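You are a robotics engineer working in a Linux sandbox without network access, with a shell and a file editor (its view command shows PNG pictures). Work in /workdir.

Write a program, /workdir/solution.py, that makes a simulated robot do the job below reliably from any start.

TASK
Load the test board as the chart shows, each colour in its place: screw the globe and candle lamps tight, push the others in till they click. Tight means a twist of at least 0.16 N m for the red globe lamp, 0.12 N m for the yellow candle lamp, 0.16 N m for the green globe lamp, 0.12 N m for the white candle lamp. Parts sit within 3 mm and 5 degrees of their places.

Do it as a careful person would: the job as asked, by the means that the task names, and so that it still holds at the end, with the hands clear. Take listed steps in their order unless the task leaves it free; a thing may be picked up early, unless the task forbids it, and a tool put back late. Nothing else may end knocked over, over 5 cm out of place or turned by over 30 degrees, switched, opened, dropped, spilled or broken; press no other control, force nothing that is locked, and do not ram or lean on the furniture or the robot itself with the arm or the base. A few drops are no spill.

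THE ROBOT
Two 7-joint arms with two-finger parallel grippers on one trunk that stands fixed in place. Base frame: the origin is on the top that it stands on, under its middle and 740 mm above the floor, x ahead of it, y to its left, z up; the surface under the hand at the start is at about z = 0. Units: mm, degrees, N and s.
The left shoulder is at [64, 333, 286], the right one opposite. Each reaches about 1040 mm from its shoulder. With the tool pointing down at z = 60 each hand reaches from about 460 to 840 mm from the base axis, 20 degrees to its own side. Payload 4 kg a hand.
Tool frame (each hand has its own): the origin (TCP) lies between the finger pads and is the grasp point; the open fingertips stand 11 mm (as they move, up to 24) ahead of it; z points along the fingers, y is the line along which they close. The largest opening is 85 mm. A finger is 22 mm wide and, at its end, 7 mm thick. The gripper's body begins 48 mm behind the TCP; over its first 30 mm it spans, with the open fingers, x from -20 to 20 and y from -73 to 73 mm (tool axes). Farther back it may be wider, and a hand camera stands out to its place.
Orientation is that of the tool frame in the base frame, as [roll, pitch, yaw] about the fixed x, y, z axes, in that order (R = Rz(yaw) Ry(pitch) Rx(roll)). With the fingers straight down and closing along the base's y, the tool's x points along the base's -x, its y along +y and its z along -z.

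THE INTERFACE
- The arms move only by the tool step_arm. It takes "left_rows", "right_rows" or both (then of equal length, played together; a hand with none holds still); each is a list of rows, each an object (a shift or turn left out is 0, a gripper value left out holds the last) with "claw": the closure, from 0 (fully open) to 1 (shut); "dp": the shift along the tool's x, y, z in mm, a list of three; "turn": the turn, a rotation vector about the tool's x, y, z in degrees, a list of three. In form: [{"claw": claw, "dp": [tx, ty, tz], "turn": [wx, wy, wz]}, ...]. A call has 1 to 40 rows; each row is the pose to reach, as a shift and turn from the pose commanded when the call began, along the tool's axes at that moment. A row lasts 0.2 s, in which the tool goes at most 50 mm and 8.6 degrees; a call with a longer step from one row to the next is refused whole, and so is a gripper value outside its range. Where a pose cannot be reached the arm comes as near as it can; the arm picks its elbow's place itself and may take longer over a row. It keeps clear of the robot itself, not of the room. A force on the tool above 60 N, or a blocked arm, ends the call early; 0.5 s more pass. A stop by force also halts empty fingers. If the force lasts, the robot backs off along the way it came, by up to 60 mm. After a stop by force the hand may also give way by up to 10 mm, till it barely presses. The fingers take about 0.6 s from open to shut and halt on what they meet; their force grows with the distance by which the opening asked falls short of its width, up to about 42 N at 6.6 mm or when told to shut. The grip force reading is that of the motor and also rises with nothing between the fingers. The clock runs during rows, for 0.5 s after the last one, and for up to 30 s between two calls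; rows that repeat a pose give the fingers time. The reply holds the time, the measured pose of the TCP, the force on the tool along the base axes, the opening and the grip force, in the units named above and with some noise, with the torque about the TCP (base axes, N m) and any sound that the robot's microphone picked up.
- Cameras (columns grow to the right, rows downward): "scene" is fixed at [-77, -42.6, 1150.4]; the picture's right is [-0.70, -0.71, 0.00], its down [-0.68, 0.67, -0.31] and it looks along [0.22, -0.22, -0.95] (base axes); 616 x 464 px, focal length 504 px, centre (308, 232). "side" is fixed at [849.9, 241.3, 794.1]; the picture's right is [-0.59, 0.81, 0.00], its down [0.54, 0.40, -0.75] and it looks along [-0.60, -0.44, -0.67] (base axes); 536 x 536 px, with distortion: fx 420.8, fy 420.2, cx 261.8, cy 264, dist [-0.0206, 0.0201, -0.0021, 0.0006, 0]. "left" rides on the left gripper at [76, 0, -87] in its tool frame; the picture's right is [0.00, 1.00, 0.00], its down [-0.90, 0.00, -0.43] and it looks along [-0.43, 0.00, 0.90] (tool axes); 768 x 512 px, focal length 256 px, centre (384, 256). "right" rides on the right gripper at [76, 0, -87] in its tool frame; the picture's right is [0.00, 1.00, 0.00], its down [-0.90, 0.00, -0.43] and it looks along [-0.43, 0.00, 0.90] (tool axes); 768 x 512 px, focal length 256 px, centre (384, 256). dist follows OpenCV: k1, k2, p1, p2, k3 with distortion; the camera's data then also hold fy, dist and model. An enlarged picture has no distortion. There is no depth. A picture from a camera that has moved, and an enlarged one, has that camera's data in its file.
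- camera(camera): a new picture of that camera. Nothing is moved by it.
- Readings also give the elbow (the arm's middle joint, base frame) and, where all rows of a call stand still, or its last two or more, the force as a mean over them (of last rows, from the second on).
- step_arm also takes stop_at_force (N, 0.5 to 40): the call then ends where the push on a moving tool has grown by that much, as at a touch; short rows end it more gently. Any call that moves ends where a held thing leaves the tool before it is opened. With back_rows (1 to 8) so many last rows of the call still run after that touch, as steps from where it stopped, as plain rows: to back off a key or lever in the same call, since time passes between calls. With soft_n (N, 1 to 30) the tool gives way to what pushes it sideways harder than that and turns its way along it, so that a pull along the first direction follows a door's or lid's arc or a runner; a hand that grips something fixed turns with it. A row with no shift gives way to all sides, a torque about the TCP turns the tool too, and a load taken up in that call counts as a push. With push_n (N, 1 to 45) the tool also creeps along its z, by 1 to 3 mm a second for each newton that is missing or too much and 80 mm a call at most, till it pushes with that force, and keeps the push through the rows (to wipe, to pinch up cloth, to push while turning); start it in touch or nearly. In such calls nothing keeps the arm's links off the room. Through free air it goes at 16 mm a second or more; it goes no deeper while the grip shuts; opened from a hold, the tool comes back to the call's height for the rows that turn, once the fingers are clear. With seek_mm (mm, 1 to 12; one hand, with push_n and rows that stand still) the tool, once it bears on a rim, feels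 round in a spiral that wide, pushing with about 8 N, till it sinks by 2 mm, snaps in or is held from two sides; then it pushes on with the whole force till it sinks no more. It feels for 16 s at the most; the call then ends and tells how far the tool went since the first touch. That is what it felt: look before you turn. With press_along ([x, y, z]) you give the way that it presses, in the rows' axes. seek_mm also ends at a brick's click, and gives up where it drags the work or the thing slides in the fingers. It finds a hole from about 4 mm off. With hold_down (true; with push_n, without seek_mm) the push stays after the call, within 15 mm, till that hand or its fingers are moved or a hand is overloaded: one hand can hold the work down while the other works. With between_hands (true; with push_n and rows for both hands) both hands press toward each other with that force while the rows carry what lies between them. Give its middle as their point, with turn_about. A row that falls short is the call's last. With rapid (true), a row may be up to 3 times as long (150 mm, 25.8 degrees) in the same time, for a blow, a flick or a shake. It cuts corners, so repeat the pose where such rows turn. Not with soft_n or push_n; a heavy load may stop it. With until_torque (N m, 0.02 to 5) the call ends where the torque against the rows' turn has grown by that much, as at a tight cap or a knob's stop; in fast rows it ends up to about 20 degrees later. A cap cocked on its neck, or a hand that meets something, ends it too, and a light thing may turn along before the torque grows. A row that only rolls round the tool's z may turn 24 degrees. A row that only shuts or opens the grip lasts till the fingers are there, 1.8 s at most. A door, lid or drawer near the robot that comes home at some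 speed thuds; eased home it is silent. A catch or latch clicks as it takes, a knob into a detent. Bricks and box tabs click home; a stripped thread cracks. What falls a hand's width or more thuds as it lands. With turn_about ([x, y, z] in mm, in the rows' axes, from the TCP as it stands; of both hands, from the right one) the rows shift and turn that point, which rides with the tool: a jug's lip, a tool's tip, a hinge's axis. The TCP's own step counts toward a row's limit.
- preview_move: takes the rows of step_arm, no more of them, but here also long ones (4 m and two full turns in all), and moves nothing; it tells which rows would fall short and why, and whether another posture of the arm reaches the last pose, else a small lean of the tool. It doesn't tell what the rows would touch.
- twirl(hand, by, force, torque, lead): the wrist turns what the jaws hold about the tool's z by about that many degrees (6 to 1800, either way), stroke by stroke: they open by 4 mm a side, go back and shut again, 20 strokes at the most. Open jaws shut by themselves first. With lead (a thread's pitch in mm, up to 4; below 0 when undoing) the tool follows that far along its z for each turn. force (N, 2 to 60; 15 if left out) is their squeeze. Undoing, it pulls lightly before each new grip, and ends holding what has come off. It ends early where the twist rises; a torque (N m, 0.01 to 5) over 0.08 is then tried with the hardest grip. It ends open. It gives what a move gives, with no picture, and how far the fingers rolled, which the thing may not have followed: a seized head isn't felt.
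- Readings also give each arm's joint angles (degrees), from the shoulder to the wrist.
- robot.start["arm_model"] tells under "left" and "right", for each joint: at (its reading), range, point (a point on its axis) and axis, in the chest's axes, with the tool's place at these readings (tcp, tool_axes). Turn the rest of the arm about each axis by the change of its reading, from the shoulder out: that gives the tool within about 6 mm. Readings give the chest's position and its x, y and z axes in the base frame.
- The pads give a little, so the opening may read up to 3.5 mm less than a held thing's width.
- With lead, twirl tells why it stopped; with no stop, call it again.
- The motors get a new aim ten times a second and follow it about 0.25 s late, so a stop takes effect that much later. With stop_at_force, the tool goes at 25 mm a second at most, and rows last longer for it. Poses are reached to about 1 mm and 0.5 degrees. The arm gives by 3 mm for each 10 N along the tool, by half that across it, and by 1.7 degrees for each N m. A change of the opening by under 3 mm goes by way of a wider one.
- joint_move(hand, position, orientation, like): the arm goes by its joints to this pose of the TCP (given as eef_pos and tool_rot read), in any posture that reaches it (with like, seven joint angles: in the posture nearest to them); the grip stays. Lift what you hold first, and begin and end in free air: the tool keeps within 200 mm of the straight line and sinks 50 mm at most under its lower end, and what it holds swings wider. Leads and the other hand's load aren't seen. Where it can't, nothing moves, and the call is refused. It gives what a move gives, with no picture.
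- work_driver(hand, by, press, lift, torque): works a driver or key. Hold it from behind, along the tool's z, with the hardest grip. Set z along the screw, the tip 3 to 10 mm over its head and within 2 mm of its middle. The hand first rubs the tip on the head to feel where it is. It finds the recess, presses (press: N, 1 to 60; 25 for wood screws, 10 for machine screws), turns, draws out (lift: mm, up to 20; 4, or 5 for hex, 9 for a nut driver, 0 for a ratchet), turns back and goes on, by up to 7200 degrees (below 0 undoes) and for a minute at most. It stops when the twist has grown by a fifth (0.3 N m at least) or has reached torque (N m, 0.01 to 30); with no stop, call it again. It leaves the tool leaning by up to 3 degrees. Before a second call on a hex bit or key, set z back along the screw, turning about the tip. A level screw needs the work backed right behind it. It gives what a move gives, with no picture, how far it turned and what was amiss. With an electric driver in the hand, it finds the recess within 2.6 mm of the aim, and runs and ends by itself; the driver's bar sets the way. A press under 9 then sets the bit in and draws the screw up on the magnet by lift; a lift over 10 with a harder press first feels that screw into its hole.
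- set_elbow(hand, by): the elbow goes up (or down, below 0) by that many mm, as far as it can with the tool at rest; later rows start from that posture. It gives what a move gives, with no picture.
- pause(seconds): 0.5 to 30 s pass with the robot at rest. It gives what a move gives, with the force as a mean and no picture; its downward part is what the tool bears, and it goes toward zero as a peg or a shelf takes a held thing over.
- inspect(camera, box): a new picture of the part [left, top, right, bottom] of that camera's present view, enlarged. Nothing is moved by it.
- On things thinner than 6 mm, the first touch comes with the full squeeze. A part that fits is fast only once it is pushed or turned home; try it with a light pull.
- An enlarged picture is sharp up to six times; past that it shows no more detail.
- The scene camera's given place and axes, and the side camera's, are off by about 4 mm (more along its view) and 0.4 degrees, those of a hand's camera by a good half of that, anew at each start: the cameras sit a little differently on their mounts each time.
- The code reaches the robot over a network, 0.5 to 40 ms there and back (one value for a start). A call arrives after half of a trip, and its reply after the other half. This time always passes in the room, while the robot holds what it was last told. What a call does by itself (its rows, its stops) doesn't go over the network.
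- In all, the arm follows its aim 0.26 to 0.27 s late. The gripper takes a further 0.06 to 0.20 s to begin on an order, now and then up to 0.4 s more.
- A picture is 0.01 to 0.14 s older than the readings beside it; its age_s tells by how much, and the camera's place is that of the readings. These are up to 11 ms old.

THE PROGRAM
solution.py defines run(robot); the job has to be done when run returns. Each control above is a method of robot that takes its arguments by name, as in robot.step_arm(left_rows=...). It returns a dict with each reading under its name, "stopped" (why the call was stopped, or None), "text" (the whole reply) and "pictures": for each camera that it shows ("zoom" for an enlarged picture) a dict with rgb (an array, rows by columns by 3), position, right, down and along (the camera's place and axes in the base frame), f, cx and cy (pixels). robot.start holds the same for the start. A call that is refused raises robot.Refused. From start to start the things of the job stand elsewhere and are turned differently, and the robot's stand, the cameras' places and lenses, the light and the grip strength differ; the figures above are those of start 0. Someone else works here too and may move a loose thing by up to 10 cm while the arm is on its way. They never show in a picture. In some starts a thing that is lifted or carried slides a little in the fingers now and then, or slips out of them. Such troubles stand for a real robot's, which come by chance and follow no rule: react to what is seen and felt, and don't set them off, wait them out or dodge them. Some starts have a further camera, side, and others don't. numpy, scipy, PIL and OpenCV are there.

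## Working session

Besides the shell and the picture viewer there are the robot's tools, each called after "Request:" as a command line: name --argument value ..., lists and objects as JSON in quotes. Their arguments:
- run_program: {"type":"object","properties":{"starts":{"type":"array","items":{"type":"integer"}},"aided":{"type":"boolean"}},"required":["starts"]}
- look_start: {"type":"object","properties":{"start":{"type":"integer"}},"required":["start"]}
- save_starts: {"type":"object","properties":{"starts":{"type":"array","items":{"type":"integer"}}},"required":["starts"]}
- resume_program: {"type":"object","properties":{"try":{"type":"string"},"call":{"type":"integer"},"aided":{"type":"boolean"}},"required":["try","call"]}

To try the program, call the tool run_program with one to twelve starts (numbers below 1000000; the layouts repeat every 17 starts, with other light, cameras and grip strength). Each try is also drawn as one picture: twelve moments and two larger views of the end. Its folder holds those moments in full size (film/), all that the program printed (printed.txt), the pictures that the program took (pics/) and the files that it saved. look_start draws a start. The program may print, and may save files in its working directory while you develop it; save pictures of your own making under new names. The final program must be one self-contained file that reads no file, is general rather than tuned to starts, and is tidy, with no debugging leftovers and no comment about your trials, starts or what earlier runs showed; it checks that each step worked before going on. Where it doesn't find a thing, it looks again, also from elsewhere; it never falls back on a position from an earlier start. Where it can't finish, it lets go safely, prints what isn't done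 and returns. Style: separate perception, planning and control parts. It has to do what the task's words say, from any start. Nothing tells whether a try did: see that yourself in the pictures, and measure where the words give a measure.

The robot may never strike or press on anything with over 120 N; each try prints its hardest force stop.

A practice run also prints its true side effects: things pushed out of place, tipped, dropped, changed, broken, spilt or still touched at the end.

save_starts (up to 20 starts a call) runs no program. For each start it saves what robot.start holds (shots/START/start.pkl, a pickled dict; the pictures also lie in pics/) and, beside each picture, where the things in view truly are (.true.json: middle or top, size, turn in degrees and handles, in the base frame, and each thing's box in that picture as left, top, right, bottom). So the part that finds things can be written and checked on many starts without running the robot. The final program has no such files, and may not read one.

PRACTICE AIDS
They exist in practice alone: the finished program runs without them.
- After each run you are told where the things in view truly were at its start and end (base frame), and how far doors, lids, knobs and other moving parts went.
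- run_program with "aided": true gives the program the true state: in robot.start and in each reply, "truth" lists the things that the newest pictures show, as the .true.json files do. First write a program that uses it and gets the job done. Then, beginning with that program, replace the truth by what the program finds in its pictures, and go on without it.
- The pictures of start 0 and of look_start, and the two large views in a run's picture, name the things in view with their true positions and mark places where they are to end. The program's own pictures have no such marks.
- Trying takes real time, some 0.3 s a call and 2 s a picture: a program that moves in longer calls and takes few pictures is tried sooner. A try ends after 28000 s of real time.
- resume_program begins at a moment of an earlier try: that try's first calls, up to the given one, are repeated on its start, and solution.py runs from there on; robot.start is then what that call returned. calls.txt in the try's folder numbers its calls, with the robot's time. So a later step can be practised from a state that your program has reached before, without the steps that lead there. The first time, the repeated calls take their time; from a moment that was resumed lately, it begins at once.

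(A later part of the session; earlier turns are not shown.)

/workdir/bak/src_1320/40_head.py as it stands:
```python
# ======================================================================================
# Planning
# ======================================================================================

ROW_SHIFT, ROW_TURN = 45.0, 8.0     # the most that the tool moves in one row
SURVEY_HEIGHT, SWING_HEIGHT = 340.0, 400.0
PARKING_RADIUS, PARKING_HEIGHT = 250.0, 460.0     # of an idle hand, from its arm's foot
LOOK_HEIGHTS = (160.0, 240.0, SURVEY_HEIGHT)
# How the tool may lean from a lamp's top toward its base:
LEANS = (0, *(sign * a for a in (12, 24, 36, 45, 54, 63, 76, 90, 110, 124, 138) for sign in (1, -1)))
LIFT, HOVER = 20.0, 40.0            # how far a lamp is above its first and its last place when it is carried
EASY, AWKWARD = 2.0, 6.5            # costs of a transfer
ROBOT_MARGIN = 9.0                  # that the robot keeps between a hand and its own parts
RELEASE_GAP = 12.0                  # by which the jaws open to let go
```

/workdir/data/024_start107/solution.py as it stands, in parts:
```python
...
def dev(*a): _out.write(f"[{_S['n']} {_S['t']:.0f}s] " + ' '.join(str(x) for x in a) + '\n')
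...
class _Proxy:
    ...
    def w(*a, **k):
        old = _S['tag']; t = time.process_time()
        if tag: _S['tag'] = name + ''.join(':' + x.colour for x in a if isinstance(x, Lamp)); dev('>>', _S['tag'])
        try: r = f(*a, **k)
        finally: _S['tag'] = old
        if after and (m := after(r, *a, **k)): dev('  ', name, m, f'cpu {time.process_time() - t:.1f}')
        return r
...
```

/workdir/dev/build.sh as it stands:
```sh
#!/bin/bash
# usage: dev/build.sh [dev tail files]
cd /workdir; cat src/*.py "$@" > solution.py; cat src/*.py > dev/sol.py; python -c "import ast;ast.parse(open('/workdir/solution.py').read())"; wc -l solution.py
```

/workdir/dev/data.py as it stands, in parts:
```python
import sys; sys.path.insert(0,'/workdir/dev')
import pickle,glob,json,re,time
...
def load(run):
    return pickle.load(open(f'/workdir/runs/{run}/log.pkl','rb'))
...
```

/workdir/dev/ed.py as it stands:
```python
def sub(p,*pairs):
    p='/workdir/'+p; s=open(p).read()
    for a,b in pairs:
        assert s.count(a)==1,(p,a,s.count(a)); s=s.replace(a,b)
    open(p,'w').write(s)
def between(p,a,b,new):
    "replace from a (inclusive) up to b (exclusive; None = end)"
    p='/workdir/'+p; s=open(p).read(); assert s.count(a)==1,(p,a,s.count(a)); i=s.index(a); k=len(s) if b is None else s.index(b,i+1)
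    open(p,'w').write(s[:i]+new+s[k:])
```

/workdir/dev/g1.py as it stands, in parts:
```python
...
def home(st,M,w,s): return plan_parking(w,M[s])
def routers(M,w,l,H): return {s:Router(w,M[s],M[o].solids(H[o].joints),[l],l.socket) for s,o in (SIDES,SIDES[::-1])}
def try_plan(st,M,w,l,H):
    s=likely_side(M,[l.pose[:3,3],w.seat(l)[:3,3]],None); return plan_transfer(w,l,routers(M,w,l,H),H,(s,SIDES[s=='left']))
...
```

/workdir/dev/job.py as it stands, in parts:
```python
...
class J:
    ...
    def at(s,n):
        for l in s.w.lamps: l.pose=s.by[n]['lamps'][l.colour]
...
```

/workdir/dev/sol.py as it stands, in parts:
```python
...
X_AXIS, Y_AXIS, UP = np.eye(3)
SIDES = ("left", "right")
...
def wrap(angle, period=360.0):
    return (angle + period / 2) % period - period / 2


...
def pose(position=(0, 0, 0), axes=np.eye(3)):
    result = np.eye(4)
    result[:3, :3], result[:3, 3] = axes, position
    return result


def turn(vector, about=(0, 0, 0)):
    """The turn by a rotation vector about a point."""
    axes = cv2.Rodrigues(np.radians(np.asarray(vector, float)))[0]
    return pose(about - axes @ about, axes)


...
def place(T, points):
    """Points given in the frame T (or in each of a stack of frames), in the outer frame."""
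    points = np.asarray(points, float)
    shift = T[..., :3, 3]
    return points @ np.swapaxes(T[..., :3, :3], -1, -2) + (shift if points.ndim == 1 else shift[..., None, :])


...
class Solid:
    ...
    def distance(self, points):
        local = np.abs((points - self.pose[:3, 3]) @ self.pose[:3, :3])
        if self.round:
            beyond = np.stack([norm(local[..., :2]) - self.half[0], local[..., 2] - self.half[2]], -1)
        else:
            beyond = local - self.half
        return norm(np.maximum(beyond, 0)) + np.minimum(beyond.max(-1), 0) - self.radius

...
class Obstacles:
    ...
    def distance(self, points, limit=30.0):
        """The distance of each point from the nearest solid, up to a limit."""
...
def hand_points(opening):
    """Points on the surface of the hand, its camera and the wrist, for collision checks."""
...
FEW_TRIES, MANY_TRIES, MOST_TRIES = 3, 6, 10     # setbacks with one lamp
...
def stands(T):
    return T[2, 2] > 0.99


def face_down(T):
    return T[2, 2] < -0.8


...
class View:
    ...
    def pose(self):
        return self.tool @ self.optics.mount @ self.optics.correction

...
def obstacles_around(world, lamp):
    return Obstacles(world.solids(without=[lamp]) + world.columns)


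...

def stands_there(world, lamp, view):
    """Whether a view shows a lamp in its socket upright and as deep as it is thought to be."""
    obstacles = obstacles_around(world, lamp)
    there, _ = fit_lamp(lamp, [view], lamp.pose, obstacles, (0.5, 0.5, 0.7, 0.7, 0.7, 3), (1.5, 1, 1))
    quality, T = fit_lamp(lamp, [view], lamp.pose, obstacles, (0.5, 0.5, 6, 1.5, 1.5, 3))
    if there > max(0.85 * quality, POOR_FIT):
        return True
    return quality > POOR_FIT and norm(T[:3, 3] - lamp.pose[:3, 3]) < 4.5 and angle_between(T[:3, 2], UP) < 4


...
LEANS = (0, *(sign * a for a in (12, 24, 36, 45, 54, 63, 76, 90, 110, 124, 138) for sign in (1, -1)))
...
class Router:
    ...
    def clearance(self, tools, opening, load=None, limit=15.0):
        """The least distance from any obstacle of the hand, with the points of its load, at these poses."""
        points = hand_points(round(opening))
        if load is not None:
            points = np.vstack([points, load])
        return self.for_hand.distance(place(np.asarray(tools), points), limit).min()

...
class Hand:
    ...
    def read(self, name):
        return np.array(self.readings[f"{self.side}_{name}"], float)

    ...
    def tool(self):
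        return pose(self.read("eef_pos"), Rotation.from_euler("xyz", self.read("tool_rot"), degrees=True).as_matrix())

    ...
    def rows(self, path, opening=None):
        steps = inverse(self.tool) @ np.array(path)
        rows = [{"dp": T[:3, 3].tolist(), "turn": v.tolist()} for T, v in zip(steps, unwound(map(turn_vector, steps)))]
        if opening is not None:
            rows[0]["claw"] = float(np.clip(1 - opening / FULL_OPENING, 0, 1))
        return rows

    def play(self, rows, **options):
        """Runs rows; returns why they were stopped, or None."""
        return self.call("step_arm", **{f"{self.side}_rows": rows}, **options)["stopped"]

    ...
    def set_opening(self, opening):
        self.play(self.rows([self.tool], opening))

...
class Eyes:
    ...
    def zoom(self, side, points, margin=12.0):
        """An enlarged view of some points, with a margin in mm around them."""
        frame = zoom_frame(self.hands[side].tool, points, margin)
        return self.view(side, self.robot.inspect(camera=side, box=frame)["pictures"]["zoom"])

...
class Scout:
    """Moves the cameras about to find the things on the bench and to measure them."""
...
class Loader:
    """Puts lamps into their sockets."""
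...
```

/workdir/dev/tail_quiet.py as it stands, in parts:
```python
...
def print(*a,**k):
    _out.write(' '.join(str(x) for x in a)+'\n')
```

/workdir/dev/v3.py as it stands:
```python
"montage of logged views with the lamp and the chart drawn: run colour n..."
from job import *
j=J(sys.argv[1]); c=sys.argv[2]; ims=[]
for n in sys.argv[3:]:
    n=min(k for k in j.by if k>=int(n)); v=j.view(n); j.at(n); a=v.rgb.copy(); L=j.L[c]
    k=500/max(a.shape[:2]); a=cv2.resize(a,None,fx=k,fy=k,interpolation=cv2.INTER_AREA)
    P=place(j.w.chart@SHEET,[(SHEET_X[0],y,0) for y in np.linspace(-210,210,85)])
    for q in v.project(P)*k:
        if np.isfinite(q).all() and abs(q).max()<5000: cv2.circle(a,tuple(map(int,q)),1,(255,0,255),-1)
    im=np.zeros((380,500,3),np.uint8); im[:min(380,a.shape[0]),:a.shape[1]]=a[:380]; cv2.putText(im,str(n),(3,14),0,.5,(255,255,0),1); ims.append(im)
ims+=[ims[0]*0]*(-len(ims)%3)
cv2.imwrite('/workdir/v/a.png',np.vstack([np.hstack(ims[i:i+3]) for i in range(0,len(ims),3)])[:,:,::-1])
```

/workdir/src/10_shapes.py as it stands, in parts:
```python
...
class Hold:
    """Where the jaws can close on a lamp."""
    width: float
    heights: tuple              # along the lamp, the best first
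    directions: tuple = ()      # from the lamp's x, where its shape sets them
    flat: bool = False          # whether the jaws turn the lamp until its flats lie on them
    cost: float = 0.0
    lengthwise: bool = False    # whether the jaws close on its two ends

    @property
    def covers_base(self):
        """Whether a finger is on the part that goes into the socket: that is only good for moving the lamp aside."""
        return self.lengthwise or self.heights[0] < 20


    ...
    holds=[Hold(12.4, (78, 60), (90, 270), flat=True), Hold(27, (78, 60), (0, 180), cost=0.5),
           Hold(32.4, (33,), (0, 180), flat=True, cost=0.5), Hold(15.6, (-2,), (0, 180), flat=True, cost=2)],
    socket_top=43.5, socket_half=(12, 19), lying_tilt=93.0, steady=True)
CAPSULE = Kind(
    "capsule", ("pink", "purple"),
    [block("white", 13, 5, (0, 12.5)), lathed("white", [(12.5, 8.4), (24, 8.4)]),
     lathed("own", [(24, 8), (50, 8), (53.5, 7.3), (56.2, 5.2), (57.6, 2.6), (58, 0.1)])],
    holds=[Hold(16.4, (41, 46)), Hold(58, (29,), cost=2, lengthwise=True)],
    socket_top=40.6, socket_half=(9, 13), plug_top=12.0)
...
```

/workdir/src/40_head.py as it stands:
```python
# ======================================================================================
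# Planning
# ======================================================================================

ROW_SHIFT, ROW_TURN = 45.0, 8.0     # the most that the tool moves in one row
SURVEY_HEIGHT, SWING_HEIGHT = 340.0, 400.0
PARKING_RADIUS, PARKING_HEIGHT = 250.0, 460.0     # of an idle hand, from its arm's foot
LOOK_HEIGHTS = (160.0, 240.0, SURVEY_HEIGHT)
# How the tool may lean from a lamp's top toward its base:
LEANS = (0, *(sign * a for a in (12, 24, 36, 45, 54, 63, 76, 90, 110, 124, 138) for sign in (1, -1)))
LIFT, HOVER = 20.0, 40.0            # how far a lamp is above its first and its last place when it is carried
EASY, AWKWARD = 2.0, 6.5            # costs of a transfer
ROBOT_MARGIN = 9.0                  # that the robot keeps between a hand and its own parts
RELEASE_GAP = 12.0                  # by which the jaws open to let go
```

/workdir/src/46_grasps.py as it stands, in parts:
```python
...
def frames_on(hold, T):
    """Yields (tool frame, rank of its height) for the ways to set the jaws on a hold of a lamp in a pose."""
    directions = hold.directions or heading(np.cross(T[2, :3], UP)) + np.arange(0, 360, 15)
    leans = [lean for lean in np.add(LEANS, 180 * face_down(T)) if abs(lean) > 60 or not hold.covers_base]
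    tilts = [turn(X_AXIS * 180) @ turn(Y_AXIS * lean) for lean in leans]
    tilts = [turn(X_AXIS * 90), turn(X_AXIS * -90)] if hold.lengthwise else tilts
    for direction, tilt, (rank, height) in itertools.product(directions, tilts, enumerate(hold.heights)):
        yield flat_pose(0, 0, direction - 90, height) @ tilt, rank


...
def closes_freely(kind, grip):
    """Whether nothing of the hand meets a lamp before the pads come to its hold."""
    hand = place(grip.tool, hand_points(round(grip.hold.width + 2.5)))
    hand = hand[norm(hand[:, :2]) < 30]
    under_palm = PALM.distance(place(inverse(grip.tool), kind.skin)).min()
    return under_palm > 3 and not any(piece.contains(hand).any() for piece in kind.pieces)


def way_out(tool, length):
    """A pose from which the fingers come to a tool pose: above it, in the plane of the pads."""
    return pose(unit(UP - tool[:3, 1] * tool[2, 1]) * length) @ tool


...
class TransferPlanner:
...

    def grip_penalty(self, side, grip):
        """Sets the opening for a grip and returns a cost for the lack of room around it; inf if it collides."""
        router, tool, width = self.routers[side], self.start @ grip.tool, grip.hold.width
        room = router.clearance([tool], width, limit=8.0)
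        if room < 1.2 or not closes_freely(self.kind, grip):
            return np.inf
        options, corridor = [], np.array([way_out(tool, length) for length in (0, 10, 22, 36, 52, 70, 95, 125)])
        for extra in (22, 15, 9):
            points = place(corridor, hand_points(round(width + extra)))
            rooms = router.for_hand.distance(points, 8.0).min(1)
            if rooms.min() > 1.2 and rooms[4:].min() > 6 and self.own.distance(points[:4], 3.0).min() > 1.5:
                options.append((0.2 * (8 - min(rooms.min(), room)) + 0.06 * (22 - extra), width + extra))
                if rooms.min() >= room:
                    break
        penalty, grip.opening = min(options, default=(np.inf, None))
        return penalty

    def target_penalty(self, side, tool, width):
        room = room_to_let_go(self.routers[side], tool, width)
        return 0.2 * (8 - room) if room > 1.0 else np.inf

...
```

```bash
cd /workdir; grep -h "TW " runs/019_start58/dev.txt | sed -E 's/ +/ /g' | cut -c1-120 | head -55;  grep -H "stands_there p" runs/013*/dev.txt runs/016*/dev.txt runs/02[034]*/dev.txt | grep -E "dyaw -?[3-9]" | sed -E 's/ +/ /g; s/stands_there//; s/tip.*dyaw//'
```

```text
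[86 133s] TW blue 0 90.0 Tz 0.01 F [ 1.3 2. 12.5] -90.0 0 0
[88 134s] TW blue 3 92.5 Tz -0.07 F [-1.2 2.5 15.9] -88.0 0 0
[90 136s] TW blue 6 95.7 Tz -0.28 F [ 0.3 4.4 13.9] -85.0 0 0
[92 137s] TW blue 9 98.0 Tz -0.69 F [-0.8 2.1 11.4] -83.0 0 0
[94 139s] TW blue 6 96.9 Tz -0.25 F [ 0.7 2.7 12.5] -84.0 0 0
[96 140s] TW blue 3 93.9 Tz 0.02 F [-0.8 1.7 12.5] -87.0 0 0
[98 141s] TW blue 0 89.9 Tz 0.1 F [ 0.1 0.2 10.2] -90.0 0 0
[100 143s] TW blue -3 87.0 Tz 0.08 F [0.4 0.8 9.9] -93.0 0 0
[102 144s] TW blue -6 84.5 Tz 0.34 F [0.2 0.9 7.5] -96.0 0 0
[104 146s] TW blue -9 81.8 Tz 0.78 F [ 0.8 -1.4 7.2] -98.0 0 0
[106 147s] TW blue -6 83.0 Tz 0.35 F [-0.4 -0.6 7.5] -96.0 0 0
[108 148s] TW blue -3 86.3 Tz -0.04 F [0.8 0.2 7. ] -93.0 0 0
[110 150s] TW blue 0 89.6 Tz -0.07 F [0.8 1.2 4.7] -90.0 0 0
[141 187s] TW pink 0 -90.1 Tz 0.02 F [-3.3 2.2 14.5] 89.0 0 0
[143 189s] TW pink 3 -87.1 Tz -0.02 F [-2.8 1.5 13.5] 92.0 0 0
[145 190s] TW pink 6 -84.1 Tz -0.01 F [-0.4 1.4 14.3] 95.0 0 0
[147 191s] TW pink 9 -81.4 Tz -0.08 F [-0.9 1.8 10.6] 97.0 0 0
[149 193s] TW pink 6 -83.4 Tz 0.02 F [-2.3 2.8 10.9] 95.0 0 0
[151 194s] TW pink 3 -87.5 Tz 0.01 F [-3.7 2.2 14.7] 92.0 0 0
[153 196s] TW pink 0 -89.9 Tz 0.04 F [-4.1 1.4 11.4] 90.0 0 0
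[155 197s] TW pink -3 -92.9 Tz 0.0 F [-4.2 1.1 10.1] 87.0 0 0
[157 198s] TW pink -6 -96.2 Tz 0.04 F [-3.4 2.8 11.2] 85.0 0 0
[159 200s] TW pink -9 -99.1 Tz 0.04 F [-4.2 1. 10.8] 82.0 0 0
[161 201s] TW pink -6 -96.4 Tz 0.01 F [-2.5 1.4 10.6] 85.0 0 0
[163 202s] TW pink -3 -93.1 Tz -0.03 F [-4.2 -0.8 9.7] 88.0 0 0
[165 204s] TW pink 0 -90.2 Tz 0.0 F [-5.2 1.2 11.7] 90.0 0 0
[200 250s] TW purple 0 -90.1 Tz -0.04 F [-2.1 2.8 14.6] -89.0 0 0
[202 251s] TW purple 3 -87.0 Tz -0.01 F [-1.6 3.6 14.5] -85.0 0 0
[204 252s] TW purple 6 -84.2 Tz -0.05 F [-1.2 3. 11.5] -83.0 0 0
[206 254s] TW purple 9 -81.3 Tz -0.12 F [-0.7 2.1 12.3] -82.0 0 0
[208 255s] TW purple 6 -83.9 Tz -0.05 F [ 0.2 3.5 11.2] -84.0 0 0
[210 256s] TW purple 3 -86.9 Tz -0.05 F [-0.4 3.1 12. ] -87.0 0 0
[212 258s] TW purple 0 -90.1 Tz 0.05 F [-0.7 1.9 10.3] -89.0 0 0
[214 259s] TW purple -3 -93.1 Tz 0.03 F [-1.6 1.1 12.3] -92.0 0 0
[216 261s] TW purple -6 -96.3 Tz 0.03 F [-3.9 1.1 12.1] -95.0 0 0
[218 262s] TW purple -9 -98.8 Tz 0.02 F [-2.2 0.9 9.4] -96.0 0 0
[220 263s] TW purple -6 -96.6 Tz 0.0 F [-2. -0.2 10. ] -94.0 0 0
[222 265s] TW purple -3 -92.8 Tz -0.02 F [-1.8 0.2 8.4] -91.0 0 0
[224 266s] TW purple 0 -90.2 Tz 0.0 F [-0.4 -0.3 7. ] -88.0 0 0
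[254 306s] TW black 0 89.9 Tz 0.01 F [-1.1 -5.2 15. ] 90.0 0 0
[256 308s] TW black 3 91.9 Tz -0.46 F [-2.7 -4. 13.7] 90.0 0 0
[258 309s] TW black 6 95.5 Tz -0.63 F [-2.3 -2.9 14.2] 90.0 0 0
[260 310s] TW black 9 99.1 Tz -0.61 F [-1.4 -2.7 12. ] 90.0 0 0
[262 312s] TW black 6 96.4 Tz -0.34 F [-2.1 -3.1 12.2] 90.0 0 0
[264 313s] TW black 3 92.8 Tz -0.33 F [-2.1 0.3 9.9] 90.0 0 0
[266 314s] TW black 0 90.6 Tz -0.04 F [-3.1 1.7 9.1] 90.0 0 0
[268 316s] TW black -3 88.2 Tz 0.46 F [-2.3 -0.3 8.9] 90.0 0 0
[270 317s] TW black -6 83.9 Tz 0.65 F [-2. 1.9 8.7] 90.0 0 0
[272 318s] TW black -9 81.1 Tz 0.68 F [-1.8 1.9 7.7] 90.0 0 0
[274 320s] TW black -6 83.0 Tz 0.29 F [-2.7 3.3 6.1] 90.0 0 0
[276 321s] TW black -3 87.0 Tz 0.38 F [-4.1 3.3 4.9] 90.0 0 0
[278 323s] TW black 0 89.1 Tz -0.01 F [-3. 1.8 3.7] 90.0 0 0
runs/013_start20/dev.txt:[440 762s]  purple True  4.0 cpu 0.3
runs/016_start43/dev.txt:[474 753s]  pink True  4.0 cpu 0.3
runs/016_start45/dev.txt:[782 836s]  pink True  -3.0 cpu 0.2
runs/016_start49/dev.txt:[614 860s]  pink True  4.0 cpu 0.3
runs/020_start53/dev.txt:[712 1078s]  purple True  3.9 cpu 0.2
runs/024_start105/dev.txt:[597 886s]  pink True  -4.0 cpu 0.1
runs/024_start105/dev.txt:[783 1124s]  purple True  5.0 cpu 0.1
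runs/024_start114/dev.txt:[832 1078s]  purple True  -3.0 cpu 0.1
runs/024_start117/dev.txt:[1239 1768s]  pink True  5.0 cpu 0.1
```

```bash
cd /workdir; cat > dev/y1.py <<'E'
import re,glob
for f in sorted(glob.glob('/workdir/runs/01[36]*/dev.txt')+glob.glob('/workdir/runs/02[034]*/dev.txt')):
    cur={}
    L=open(f).read().split('\n'); col=None; seq=[]
    for l in L:
        m=re.search(r'>> examine:(\w+)',l)
        if m: col=m[1]; seq=[]
        if col not in('pink','purple'): continue
        m=re.search(r'(find_plug|measure_lamp|measure_held|stands_there) p\w+ .*tilt (\S+) dyaw (\S+)',l)
        if m: seq.append({'find_plug':'P','measure_lamp':'L','measure_held':'H','stands_there':'END'}[m[1]]+m[3]+('*' if m[2] not in '0 1 2'.split() else ''))
        m=re.search(r'enter (\S+) off',l)
        if m: seq.append('e'+m[1])
        m=re.search(r'plan_transfer.*lean (\d+)',l)
        if m: seq.append('lean'+m[1])
        if 'stands_there p' in l and (abs(float(seq[-1][3:].strip('*')))>2.5 or any(s[0]=='e' and float(s[1:])>3.5 for s in seq)): print(f[14:-8],' '.join(s for s in seq if s[0]!='L'))
E
python dev/y1.py
```

```text
013_start18 P4.4* lean54 H3.7* H2.1 e10.7 H2.0 e0.4 END2.0
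013_start18 P0.4 lean0 H0.4 H0.7 e11.4 H0.8 e0.9 END1.0
013_start19 P2.4 lean0 H1.7 H2.0 e10.5 H1.8 e10.4 END2.0
013_start19 P8.6 P-0.9 lean0 H-0.9 H-1.2 e10.9 H-1.1 e0.3 END-1.0
013_start20 P-0.0 lean24 H-0.2 H0.1 e11.0 H-0.1 e1.1 END-0.0
013_start20 P4.7 lean24 H4.7 H4.1 e9.8 H4.0 e9.8 END4.0
013_start24 P0.3 lean0 H0.2 H-0.1 e10.9 H-0.1 e0.6 END-0.0
013_start25 P-0.4 lean12 H-0.6 H-0.2 e6.5 H-0.2 e-3.2 END-1.1
013_start26 P1.1 lean0 H1.2 H0.8 e10.4 H1.1 e10.4 END1.0
013_start26 P2.0 lean12 H1.7 H0.9 e10.8 H1.0 e0.3 END2.0
013_start30 P1.3 lean0 H1.5 H1.0 e10.8 H1.1 e10.9 END1.0
013_start31 P-2.7 lean0 H-2.4 H-3.0 e10.4 H-3.0 e0.7 END-2.0
013_start32 P0.4 lean24 H0.5 H0.1 e11.0 H0.1 e11.0 END0.0
016_start34 P2.7 lean12 H2.6 H1.9 e10.7 END2.0
016_start35 P2.7* lean63 H7.5* H-0.2 e11.4 END-0.0
016_start37 P-0.1 lean0 H0.4 H0.1 e11.3 END0.0
016_start38 P-1.1 lean0 H-1.0 H-1.1 e11.7 END-1.0
016_start43 P4.4 lean0 H4.1 H3.9 e0.4 END4.0
016_start44 P-0.8 lean0 H-0.7 H-1.0 e11.3 END-1.0
016_start45 P-3.0 lean0 H-2.5 H-2.4 e0.3 END-3.0
016_start48 P2.0 lean0 H2.1 H1.0 e11.7 END1.0
016_start48 P2.4 lean0 H2.3 H2.0 e10.3 END2.0
016_start49 P3.6 lean0 H3.6 H3.2 e1.0 END4.0
016_start50 P-0.4 lean45 lean45 H-0.2 H0.0 e11.3 END-0.0
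020_start53 P3.9 lean0 H3.9 H3.8 e0.6 END3.9
020_start53 P1.3 lean0 H1.4 H1.2 e11.2 END1.9
020_start59 P-1.5 lean12 H-1.5 H-0.7 e12.1 END-1.0
020_start61 P-0.7 lean0 H-0.8 H-1.2 e11.3 END-1.0
020_start64 P-0.4 lean12 H-0.4 H-0.3 e10.9 END-0.0
020_start64 P1.7 lean0 H1.7 H1.1 e11.4 END1.0
020_start67 P-1.1 lean45 lean45 H-0.9 H-0.9 e11.1 END-1.1
024_start103 P-0.1* P-0.2* lean54 H-0.3* H0.1 e11.6 END0.0
024_start105 P-0.7* P-0.7* lean54 H0.7* H-4.0 e11.7 END-4.0
024_start105 P-0.4* P-0.4* lean36 lean36 H-0.4* H6.7 e11.5 END5.0
024_start107 P1.2 P1.1 lean0 H1.0 H1.0 e11.4 END1.0
024_start114 P-0.0* P-0.0* lean36 H0.5* H-3.1 e11.3 END-3.0
024_start115 P-0.5* P-0.5* lean36 lean36 H0.3* H0.8 e12.1 END1.0
024_start115 P-0.2* P-0.2* lean45 H-0.1* H0.7 e11.4 END1.0
024_start117 P11.1* P8.0* P12.0* P9.0* lean0 H9.0 H6.0 e11.1 END5.0
```

```bash
cd /workdir; cat dev/ed.py; cat > /tmp/e.py <<'E'
import sys; sys.path.insert(0,'/workdir/dev')
from ed import *
sub('src/10_shapes.py','''    lengthwise: bool = False    # whether the jaws close on its two ends
''','''    lengthwise: bool = False    # whether the jaws close on its two ends
    leans: tuple = ()           # of the tool, where only some give the pads enough to bear on
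''')
sub('src/10_shapes.py','''           Hold(32.4, (33,), (0, 180), flat=True, cost=0.5), Hold(15.6, (-2,), (0, 180), flat=True, cost=2)],''',
'''           Hold(32.4, (33,), (0, 180), flat=True, cost=0.5),
           Hold(15.6, (-2,), (0, 180), flat=True, cost=2, leans=(90, -90))],''')
sub('src/46_grasps.py','''    leans = [lean for lean in np.add(LEANS, 180 * face_down(T)) if abs(lean) > 60 or not hold.covers_base]
''','''    leans = [lean for lean in np.add(hold.leans or LEANS, 180 * face_down(T)) if abs(lean) > 60 or not hold.covers_base]
''')
sub('src/46_grasps.py','for extra in (22, 15, 9):','for extra in (22, 15, 9, 5):')
sub('src/46_grasps.py','options.append((0.2 * (8 - min(rooms.min(), room)) + 0.06 * (22 - extra), width + extra))',
'''penalty = 0.2 * (8 - min(rooms.min(), room)) + 0.06 * (22 - extra) + 1.0 * (extra < 9)
                options.append((penalty, width + extra))''')
E
python /tmp/e.py; cat > dev/tail_yaw.py <<'E'


_sv = Scout.survey
def _s(self):
    _sv(self)
    for l in self.world.lamps:
        if l.kind is not CAPSULE: l.tries = MOST_TRIES
Scout.survey = _s
Scout.check_board = lambda s: None
_lg = Loader.let_go
def _l(self, T):
    hand, lamp = self.load.hand, self.load.lamp
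    if lamp.felt_home:
        def yaw():
            self.eyes.zoom(hand.side, self.load.lamp.points * 0 + T[:3, 3], 30); t = _S['truth'][lamp.colour]
            return wrap(t['yaw'] - 90, 180)
        def tw(angles, T0): hand.play(hand.rows([turn(UP * a, T[:3, 3]) @ T0 for a in angles]))
        T0 = hand.tool; dev('TW', lamp.colour, 'first', yaw(), 'w', hand.opening)
        for sq, A, e in ((1.2, 8, 6), (1.2, 8, -6), (2.2, 8, 6), (2.2, 8, -6), (2.2, 8, 0), (1.2, 16, 0), (2.2, 16, 0), (3.2, 16, 0)):
            hand.set_opening(30); tw([0] * 4, T0); hand.set_opening(0); d = e - yaw(); tw([d / 2] + [d] * 3, T0); y0 = yaw()
            hand.set_opening(30); tw([0] * 4, T0); hand.set_opening(16.4 - sq); o = f'sq {sq} A {A} from {y0} {yaw()} w {hand.opening} g {hand.read("grasp_force")}'
            for a, b in ((0, A), (A, -A), (-A, 0)):
                tw(list(np.linspace(a, b, int(abs(a - b) / 3) + 1)[1:]) + [b] * 2, T0); o += f' | {yaw()} Tz {hand.read("torque")[2]}'
            dev('TW', o)
    _lg(self, T)
Loader.let_go = _l
E
dev/build.sh; cd dev; export OMP_NUM_THREADS=1; python g6.py 024_start107 black 75 108 752; cd ..; dev/build.sh dev/tail_log.py dev/tail_yaw.py
```

```text
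def sub(p,*pairs):
    p='/workdir/'+p; s=open(p).read()
    for a,b in pairs:
        assert s.count(a)==1,(p,a,s.count(a)); s=s.replace(a,b)
    open(p,'w').write(s)
def between(p,a,b,new):
    "replace from a (inclusive) up to b (exclusive; None = end)"
    p='/workdir/'+p; s=open(p).read(); assert s.count(a)==1,(p,a,s.count(a)); i=s.index(a); k=len(s) if b is None else s.index(b,i+1)
    open(p,'w').write(s[:i]+new+s[k:])
2580 solution.py
78 [411. 331.  11.] [ 35. -94.  -5.] [94. 35. -1.] gap 0.4 ('left', 124, 15.6, array([-0., 27., -7.]), False, np.float64(7.121811983528926)) reacha1=22984 grip_p0=356 grip_p1=4 target1=6 target0=2 approa1=2 whole_0=2 whole_1=1 2s
112 [412. 333.  11.] [ 34. -94.  -5.] [94. 34. -2.] gap -0.1 None reacha1=89709 grip_p0=360 1s
755 [412. 333.  11.] [ 34. -94.  -5.] [94. 34. -0.] gap 0.1 None reacha1=94436 grip_p0=360 1s
chart [571. 198.   0.] 16.947080797495577
2681 solution.pyTraceback (most recent call last):
  File "/tmp/e.py", line 3, in <module>
    sub('src/10_shapes.py','''    lengthwise: bool = False    # whether the jaws close on its two ends
    ~~~^^^^^^^^^^^^^^^^^^^^^^^^^^^^^^^^^^^^^^^^^^^^^^^^^^^^^^^^^^^^^^^^^^^^^^^^^^^^^^^^^^^^^^^^^^^^^^^
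    ''','''    lengthwise: bool = False    # whether the jaws close on its two ends
    ^^^^^^^^^^^^^^^^^^^^^^^^^^^^^^^^^^^^^^^^^^^^^^^^^^^^^^^^^^^^^^^^^^^^^^^^^^^^^^^
        leans: tuple = ()           # of the tool, where only some give the pads enough to bear on
        ^^^^^^^^^^^^^^^^^^^^^^^^^^^^^^^^^^^^^^^^^^^^^^^^^^^^^^^^^^^^^^^^^^^^^^^^^^^^^^^^^^^^^^^^^^
    ''')
    ^^^^
  File "/workdir/dev/ed.py", line 3, in sub
    for a,b in pairs:
        ^^^
ValueError: too many values to unpack (expected 2)
```

Request:
run_program --starts '[51,58]' --aided true

```text
start 51: the program ran to its end; ended at 395 s after 391 calls; force stops 0; side effects: none; picture: runs/025_start51/film.png
truly, at the start (base frame, mm): blue spot lamp middle [404.0, -424.0, 24.0], turned -48.0 degrees; orange spot lamp middle [152.0, 67.0, 24.0], turned 104.0 degrees; pink capsule lamp middle [112.0, -631.0, 29.0], turned 102.0 degrees; purple capsule lamp middle [213.0, 154.0, 29.0], turned 55.0 degrees; red globe lamp middle [322.0, -505.0, 50.0], turned -112.0 degrees; yellow candle lamp middle [145.0, -47.0, 47.0], turned 106.0 degrees; green globe lamp middle [398.0, 207.0, 44.0], turned -127.0 degrees; white candle lamp middle [416.0, -313.0, 47.0], turned -49.0 degrees; black tube lamp middle [427.0, 80.0, 51.0], turned -82.0 degrees; teal tube lamp middle [486.0, -654.0, 51.0], turned 72.0 degrees; loading chart middle [564.0, -150.0, 133.0], turned -88.0 degrees; lamp carrier middle [331.0, -593.0, 13.0], turned -86.0 degrees; lamp carrier middle [310.0, 65.0, 13.0], turned -90.0 degrees; parts crate middle [620.0, -710.0, 45.0], turned -92.0 degrees
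truly, at the end (base frame, mm): blue spot lamp middle [404.0, -424.0, 24.0], turned -48.0 degrees; orange spot lamp middle [152.0, 67.0, 24.0], turned 104.0 degrees; pink capsule lamp middle [249.0, -160.0, 57.0], turned -87.0 degrees; purple capsule lamp middle [249.0, -280.0, 57.0], turned 88.0 degrees; red globe lamp middle [322.0, -505.0, 50.0], turned -112.0 degrees; yellow candle lamp middle [145.0, -47.0, 47.0], turned 106.0 degrees; green globe lamp middle [398.0, 207.0, 44.0], turned -127.0 degrees; white candle lamp middle [416.0, -313.0, 47.0], turned -49.0 degrees; black tube lamp middle [427.0, 80.0, 51.0], turned -82.0 degrees; teal tube lamp middle [486.0, -654.0, 51.0], turned 72.0 degrees
Not done: red globe lamp, green globe lamp, yellow candle lamp, white candle lamp, blue spot lamp, orange spot lamp, black tube lamp, teal tube lamp.

start 58: the program ran to its end; ended at 393 s after 388 calls; force stops 0; side effects: none; picture: runs/025_start58/film.png
truly, at the start (base frame, mm): blue spot lamp middle [169.0, -330.0, 24.0], turned 44.0 degrees; orange spot lamp middle [288.0, 451.0, 30.0], turned -158.0 degrees; pink capsule lamp middle [221.0, -222.0, 29.0], turned 42.0 degrees; purple capsule lamp middle [408.0, 165.0, 29.0], turned 20.0 degrees; red globe lamp middle [129.0, -216.0, 44.0], turned -45.0 degrees; yellow candle lamp middle [469.0, 436.0, 47.0], turned -135.0 degrees; green globe lamp middle [101.0, 167.0, 44.0], turned 76.0 degrees; white candle lamp middle [440.0, -318.0, 47.0], turned -109.0 degrees; black tube lamp middle [264.0, 294.0, 57.0], turned 146.0 degrees; teal tube lamp middle [365.0, -353.0, 57.0], turned 47.0 degrees; parts crate middle [620.0, -410.0, 45.0], turned -92.0 degrees; loading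 chart middle [544.0, -46.0, 133.0], turned -88.0 degrees; lamp carrier middle [310.0, -265.0, 13.0], turned -90.0 degrees
truly, at the end (base frame, mm): blue spot lamp middle [169.0, -330.0, 24.0], turned 44.0 degrees; orange spot lamp middle [288.0, 451.0, 30.0], turned -158.0 degrees; pink capsule lamp middle [249.0, 140.0, 57.0], turned 92.0 degrees; purple capsule lamp middle [249.0, 20.0, 57.0], turned -86.0 degrees; red globe lamp middle [129.0, -216.0, 44.0], turned -45.0 degrees; yellow candle lamp middle [469.0, 436.0, 47.0], turned -135.0 degrees; green globe lamp middle [101.0, 167.0, 44.0], turned 76.0 degrees; white candle lamp middle [440.0, -318.0, 47.0], turned -109.0 degrees; black tube lamp middle [264.0, 294.0, 57.0], turned 146.0 degrees; teal tube lamp middle [365.0, -353.0, 57.0], turned 47.0 degrees
Not done: red globe lamp, green globe lamp, yellow candle lamp, white candle lamp, blue spot lamp, orange spot lamp, black tube lamp, teal tube lamp.
```

```bash
cd /workdir; grep -h "TW " runs/025_start5*/dev.txt | sed -E 's/^\[[0-9 s]+\] TW//' | cut -c1-140; sed -i 's/^from ed import \*/import ed\ndef sub(p,a,b): ed.sub(p,(a,b))/' /tmp/e.py; python /tmp/e.py;  dev/build.sh; cd dev; export OMP_NUM_THREADS=1; python g6.py 024_start107 black 75 108 752
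```

```text
 pink first 1.0 w 16.6
 sq 1.2 A 8 from 5.0 5.0 w 16.1 g 3.1 | 5.0 Tz 0.0 | 3.0 Tz 0.01 | 4.0 Tz 0.01
 sq 1.2 A 8 from -3.0 -3.0 w 16.1 g 2.3 | -3.0 Tz -0.02 | -3.0 Tz 0.0 | -3.0 Tz -0.04
 sq 2.2 A 8 from 2.0 2.0 w 16.2 g 4.6 | 3.0 Tz 0.01 | 3.0 Tz 0.03 | 3.0 Tz -0.01
 sq 2.2 A 8 from -4.0 -4.0 w 16.3 g 4.6 | -2.0 Tz 0.02 | -4.0 Tz 0.0 | -4.0 Tz 0.02
 sq 2.2 A 8 from 0.0 0.0 w 16.4 g 5.4 | 0.0 Tz -0.01 | -3.0 Tz 0.0 | 0.0 Tz 0.02
 sq 1.2 A 16 from 0.0 0.0 w 16.4 g 2.9 | 1.0 Tz -0.02 | -1.0 Tz -0.01 | 1.0 Tz 0.04
 sq 2.2 A 16 from 0.0 0.0 w 16.4 g 5.1 | 3.0 Tz -0.04 | -4.0 Tz 0.0 | 1.0 Tz 0.04
 sq 3.2 A 16 from 1.0 1.0 w 16.2 g 6.9 | 5.0 Tz -0.04 | -4.0 Tz 0.02 | 3.0 Tz -0.02
 purple first 4.0 w 16.4
 sq 1.2 A 8 from 6.0 5.0 w 16.5 g 2.8 | 4.0 Tz 0.02 | 2.0 Tz -0.01 | 3.0 Tz -0.01
 sq 1.2 A 8 from -4.0 -4.0 w 16.4 g 2.5 | -4.0 Tz -0.03 | -4.0 Tz -0.02 | -4.0 Tz -0.06
 sq 2.2 A 8 from 2.0 2.0 w 16.2 g 4.2 | 4.0 Tz -0.04 | 2.0 Tz -0.01 | 4.0 Tz -0.01
 sq 2.2 A 8 from -3.0 -3.0 w 16.3 g 5.3 | -2.0 Tz -0.01 | -3.0 Tz 0.02 | -1.0 Tz 0.04
 sq 2.2 A 8 from 0.0 0.0 w 16.2 g 5.3 | 2.0 Tz 0.0 | -2.0 Tz -0.06 | -1.0 Tz -0.01
 sq 1.2 A 16 from 0.0 0.0 w 16.5 g 2.7 | 1.0 Tz -0.03 | -1.0 Tz -0.02 | 0.0 Tz 0.04
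 sq 2.2 A 16 from 0.0 0.0 w 16.3 g 5.7 | 4.0 Tz 0.0 | 1.0 Tz 0.0 | 1.0 Tz -0.06
 sq 3.2 A 16 from 0.0 0.0 w 16.5 g 6.6 | 5.0 Tz -0.03 | -5.0 Tz 0.01 | -2.0 Tz -0.01
 pink first 0.0 w 16.2
 sq 1.2 A 8 from 6.0 0.0 w 16.4 g 3.5 | 5.0 Tz -0.01 | -4.0 Tz 0.02 | 3.0 Tz 0.01
 sq 1.2 A 8 from -6.0 -1.0 w 16.6 g 3.1 | 4.0 Tz -0.01 | -5.0 Tz 0.04 | 2.0 Tz -0.06
 sq 2.2 A 8 from 5.0 1.0 w 16.5 g 6.0 | 6.0 Tz -0.07 | -5.0 Tz 0.02 | 3.0 Tz -0.02
 sq 2.2 A 8 from -6.0 0.0 w 16.5 g 5.7 | 5.0 Tz -0.08 | -6.0 Tz 0.02 | 1.0 Tz -0.04
 sq 2.2 A 8 from 0.0 0.0 w 16.2 g 5.9 | 5.0 Tz 0.01 | -1.0 Tz -0.01 | 1.0 Tz 0.0
 sq 1.2 A 16 from 0.0 0.0 w 16.6 g 2.6 | 0.0 Tz 0.0 | -1.0 Tz -0.01 | 0.0 Tz -0.03
 sq 2.2 A 16 from -1.0 -1.0 w 16.5 g 5.4 | 3.0 Tz 0.0 | -6.0 Tz 0.04 | 0.0 Tz -0.02
 sq 3.2 A 16 from -1.0 0.0 w 16.3 g 12.8 | 6.0 Tz -0.06 | -5.0 Tz 0.01 | 2.0 Tz 0.0
 purple first 2.0 w 16.4
 sq 1.2 A 8 from 6.0 4.0 w 16.3 g 3.7 | 4.0 Tz -0.01 | 3.0 Tz 0.02 | 3.0 Tz 0.0
 sq 1.2 A 8 from -3.0 -3.0 w 16.2 g 3.4 | -3.0 Tz 0.0 | -3.0 Tz -0.02 | -3.0 Tz 0.0
 sq 2.2 A 8 from 4.0 4.0 w 16.3 g 5.9 | 5.0 Tz -0.04 | 0.0 Tz 0.01 | 1.0 Tz -0.03
 sq 2.2 A 8 from -4.0 -4.0 w 16.3 g 5.1 | -2.0 Tz -0.02 | -4.0 Tz 0.04 | -1.0 Tz 0.0
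 sq 2.2 A 8 from -1.0 -1.0 w 16.5 g 6.2 | 1.0 Tz -0.01 | -1.0 Tz 0.0 | 0.0 Tz -0.01
 sq 1.2 A 16 from 0.0 0.0 w 16.2 g 3.0 | 1.0 Tz 0.01 | -1.0 Tz 0.0 | 0.0 Tz -0.04
 sq 2.2 A 16 from 0.0 0.0 w 16.2 g 5.8 | 4.0 Tz 0.04 | -1.0 Tz 0.0 | 1.0 Tz 0.04
 sq 3.2 A 16 from 0.0 0.0 w 16.2 g 12.6 | 5.0 Tz -0.01 | -8.0 Tz 0.08 | 4.0 Tz -0.03
2583 solution.py
78 [411. 331.  11.] [ 35. -94.  -5.] [94. 35. -1.] gap 0.4 ('left', 90, 15.6, array([-0., 25., -2.]), False, np.float64(7.356537308756347)) reacha1=20527 grip_p0=296 grip_p1=2 target1=4 approa1=2 whole_1=2 2s
112 [412. 333.  11.] [ 34. -94.  -5.] [94. 34. -2.] gap -0.1 ('left', 90, 15.6, array([-0., 25., -2.]), False, np.float64(7.581434268294409)) reacha1=20564 grip_p0=296 grip_p1=2 target1=4 approa1=2 whole_1=2 2s
755 [412. 333.  11.] [ 34. -94.  -5.] [94. 34. -0.] gap 0.1 None reacha1=81992 grip_p0=300 1s
chart [571. 198.   0.] 16.947080797495577
```

```bash
cd /workdir/dev; export OMP_NUM_THREADS=1; cat > g7.py <<'E'
"margin of the plug grip in layout 5"
from job import *
from g1 import try_plan, home, routers
j=J('024_start107'); j.at(78); w=j.w; L=j.L['black']; M=j.M; H={s:home(None,M,w,s) for s in SIDES}; T0=L.pose; d=w.chart[:3,0]
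for k in (-1,0,1,2,3,4):
    o=''
    for yaw in (-2,0,2):
        L.pose=pose(d*k)@turn(UP*yaw,place(T0,UP*30))@T0; tr=try_plan(None,M,w,L,H)
        o+=' | gap %.1f '%obstacles_around(w,L).distance(place(L.pose,L.kind.skin),60).min()+(f'{tr.grip.opening} {tr.grip.tool[:3,3]} c{tr.cost:.1f}' if tr else 'None')
    print(k,o)
E
python g7.py; python - <<'E'
import pickle,glob
import numpy as np
for f in sorted(glob.glob('/workdir/runs/*start5/job.pkl')+glob.glob('/workdir/runs/*start22/job.pkl')+glob.glob('/workdir/runs/*start39/job.pkl')+glob.glob('/workdir/runs/*start107/job.pkl')):
    try: c=pickle.load(open(f,'rb'))['world'][1]; print(f,c[:2,3].round(1),np.degrees(np.arctan2(c[1,0],c[0,0])).round(2))
    except Exception as e: print(f,e)
E
```

```text
-1  | gap 2.2 20.6 [-0. 25. -2.] c7.3 | gap 1.3 24.6 [-0. 25. -2.] c6.3 | gap -0.6 24.6 [-0. 25. -2.] c6.1
0  | gap 1.3 20.6 [-0. 25. -2.] c7.5 | gap 0.4 20.6 [-0. 25. -2.] c7.4 | gap -1.5 24.6 [-0. 25. -2.] c6.3
1  | gap 0.5 None | gap -0.5 20.6 [-0. 25. -2.] c7.5 | gap -2.4 20.6 [-0. 25. -2.] c7.4
2  | gap -0.4 None | gap -1.3 None | gap -3.1 20.6 [-0. 25. -2.] c7.5
3  | gap -1.3 None | gap -2.1 None | gap -3.6 None
4  | gap -2.1 None | gap -2.9 None | gap -4.1 None
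/workdir/runs/013_start22/job.pkl [568.8 198. ] 16.96
/workdir/runs/015_start39/job.pkl [571.4 198.6] 17.04
/workdir/runs/024_start107/job.pkl [571.  198.3] 16.95
```

```bash
cd /workdir; cat > /tmp/e.py <<'E'
import sys; sys.path.insert(0,'/workdir/dev')
from ed import *
between('src/46_grasps.py','    def grip_penalty(','    def target_penalty(','''    def grip_penalty(self, side, grip):
        """Sets the opening for a grip and returns a cost for the lack of room around it; inf if it collides.
        As a last resort, the fingers may graze what a lying lamp rests against."""
        router, tool, width = self.routers[side], self.start @ grip.tool, grip.hold.width
        room, least = router.clearance([tool], width, limit=8.0), LEAST_ROOM if stands(self.start) else -GRAZE
        if room < least or not closes_freely(self.kind, grip):
            return np.inf
        options, corridor = [], np.array([way_out(tool, length) for length in (0, 10, 22, 36, 52, 70, 95, 125)])
        for extra, cost in ((22, 0.0), (15, 0.4), (9, 0.8), (5, 2.0)):
            points = place(corridor, hand_points(round(width + extra)))
            rooms = router.for_hand.distance(points, 8.0).min(1)
            if rooms.min() > least and rooms[4:].min() > 6 and self.own.distance(points[:4], 3.0).min() > 1.5:
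                gap = min(rooms.min(), room)
                options.append((cost + 0.2 * (8 - gap) + (gap < LEAST_ROOM) * (5 - gap), width + extra))
                if gap == room:
                    break
        penalty, grip.opening = min(options, default=(np.inf, None))
        return penalty

''')
sub('src/40_head.py',('RELEASE_GAP = ','LEAST_ROOM, GRAZE = 1.2, 1.5        # between the fingers and other things; by how much they may seem to overlap\nRELEASE_GAP = '))
sub('src/46_grasps.py',('return 0.2 * (8 - room) if room > 1.0 else np.inf','return 0.2 * (8 - room) if room > 1.0 else np.inf'))
E
python /tmp/e.py; dev/build.sh; cd dev;  export OMP_NUM_THREADS=1; python g7.py; grep -n "teal" ../runs/024_start118/dev.txt | grep -B1 -A1 "measure_lamp teal 3" | tail -3 | cut -c1-150
```

```text
2585 solution.py
-1  | gap 2.2 20.6 [-0. 25. -2.] c7.3 | gap 1.3 24.6 [-0. 25. -2.] c6.3 | gap -0.6 24.6 [-0. 25. -2.] c6.1
0  | gap 1.3 20.6 [-0. 25. -2.] c7.5 | gap 0.4 20.6 [-0. 25. -2.] c7.3 | gap -1.5 24.6 [-0. 25. -2.] c6.3
1  | gap 0.5 20.6 [ 0. 25. -2.] c12.1 | gap -0.5 20.6 [-0. 25. -2.] c7.5 | gap -2.4 20.6 [-0. 25. -2.] c7.4
2  | gap -0.4 20.6 [ 0. 25. -2.] c13.1 | gap -1.3 20.6 [ 0. 25. -2.] c12.2 | gap -3.1 20.6 [-0. 25. -2.] c7.5
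3  | gap -1.3 20.6 [ 0. 25. -2.] c14.1 | gap -2.1 20.6 [ 0. 25. -2.] c13.2 | gap -3.6 20.6 [-0. 25. -2.] c12.3
4  | gap -2.1 None | gap -2.9 20.6 [ 0. 25. -2.] c14.3 | gap -4.1 20.6 [-0. 25. -2.] c13.4
1697:[2007 2056s]    find teal 0.58 tip [ 174.8 -264.4   17.9] tilt 92.7 yaw -45.2 ERR(0) [-0.1 -0.5  0.5] tilt 93 dyaw -21.2 cpu 1.2
1698:[2007 2056s]    measure_lamp teal 3 q 0.51 tip [ 174.8 -264.4   17.9] tilt 92.7 yaw -42.2 ERR(0) [-0.1 -0.4  0.5] tilt 93 dyaw -18.2 cpu 0.1
1701:[2008 2059s] PRINT Setback: no way was found to move the teal tube lamp.
```

```bash
cd /workdir/dev; export OMP_NUM_THREADS=1; grep -n "no way was found to move the teal" ../runs/024_start118/dev.txt | cut -c1-30 | tr '\n' ' '; python g6.py 024_start118 teal 2004; python v3.py 024_start118 teal 1995 2001 2004; grep "TOPPLE\|topple" ../runs/024_start118/dev.txt | head -12 | cut -c1-150
```

```text
623:[869 1257s] PRINT Setback: 1432:[1693 1329s] PRINT Setbac 1625:[1915 1781s] PRINT Setbac 1657:[1954 1962s] PRINT Setbac 1668:[1968 1987s] PRINT Setbac 1679:[1982 2011s] PRINT Setbac 1690:[1995 2036s] PRINT Setbac 1701:[2008 2059s] PRINT Setbac 2004 [ 175. -264.   18.] [-91.  42.  -5.] [   3.   -4. -100.] gap 53.6 None reacha1=36262 grip_p0=201 grip_p1=15 target1=1303 approa0=30 target0=512 5s
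chart [582. -83.   0.] 7.873725553014931
[314 485s] TOPPLED yellow [ 73.4 186.9   1.1]
[519 796s] TOPPLED purple [199.8 426.7   2.4]
[678 1011s] TOPPLED pink [120.5 -12.5   2.6]
[841 1226s] TOPPLED teal [ 185.3 -266.6    3.7]
[896 1303s] TOPPLED black [116.2 205.2   3.7]
```

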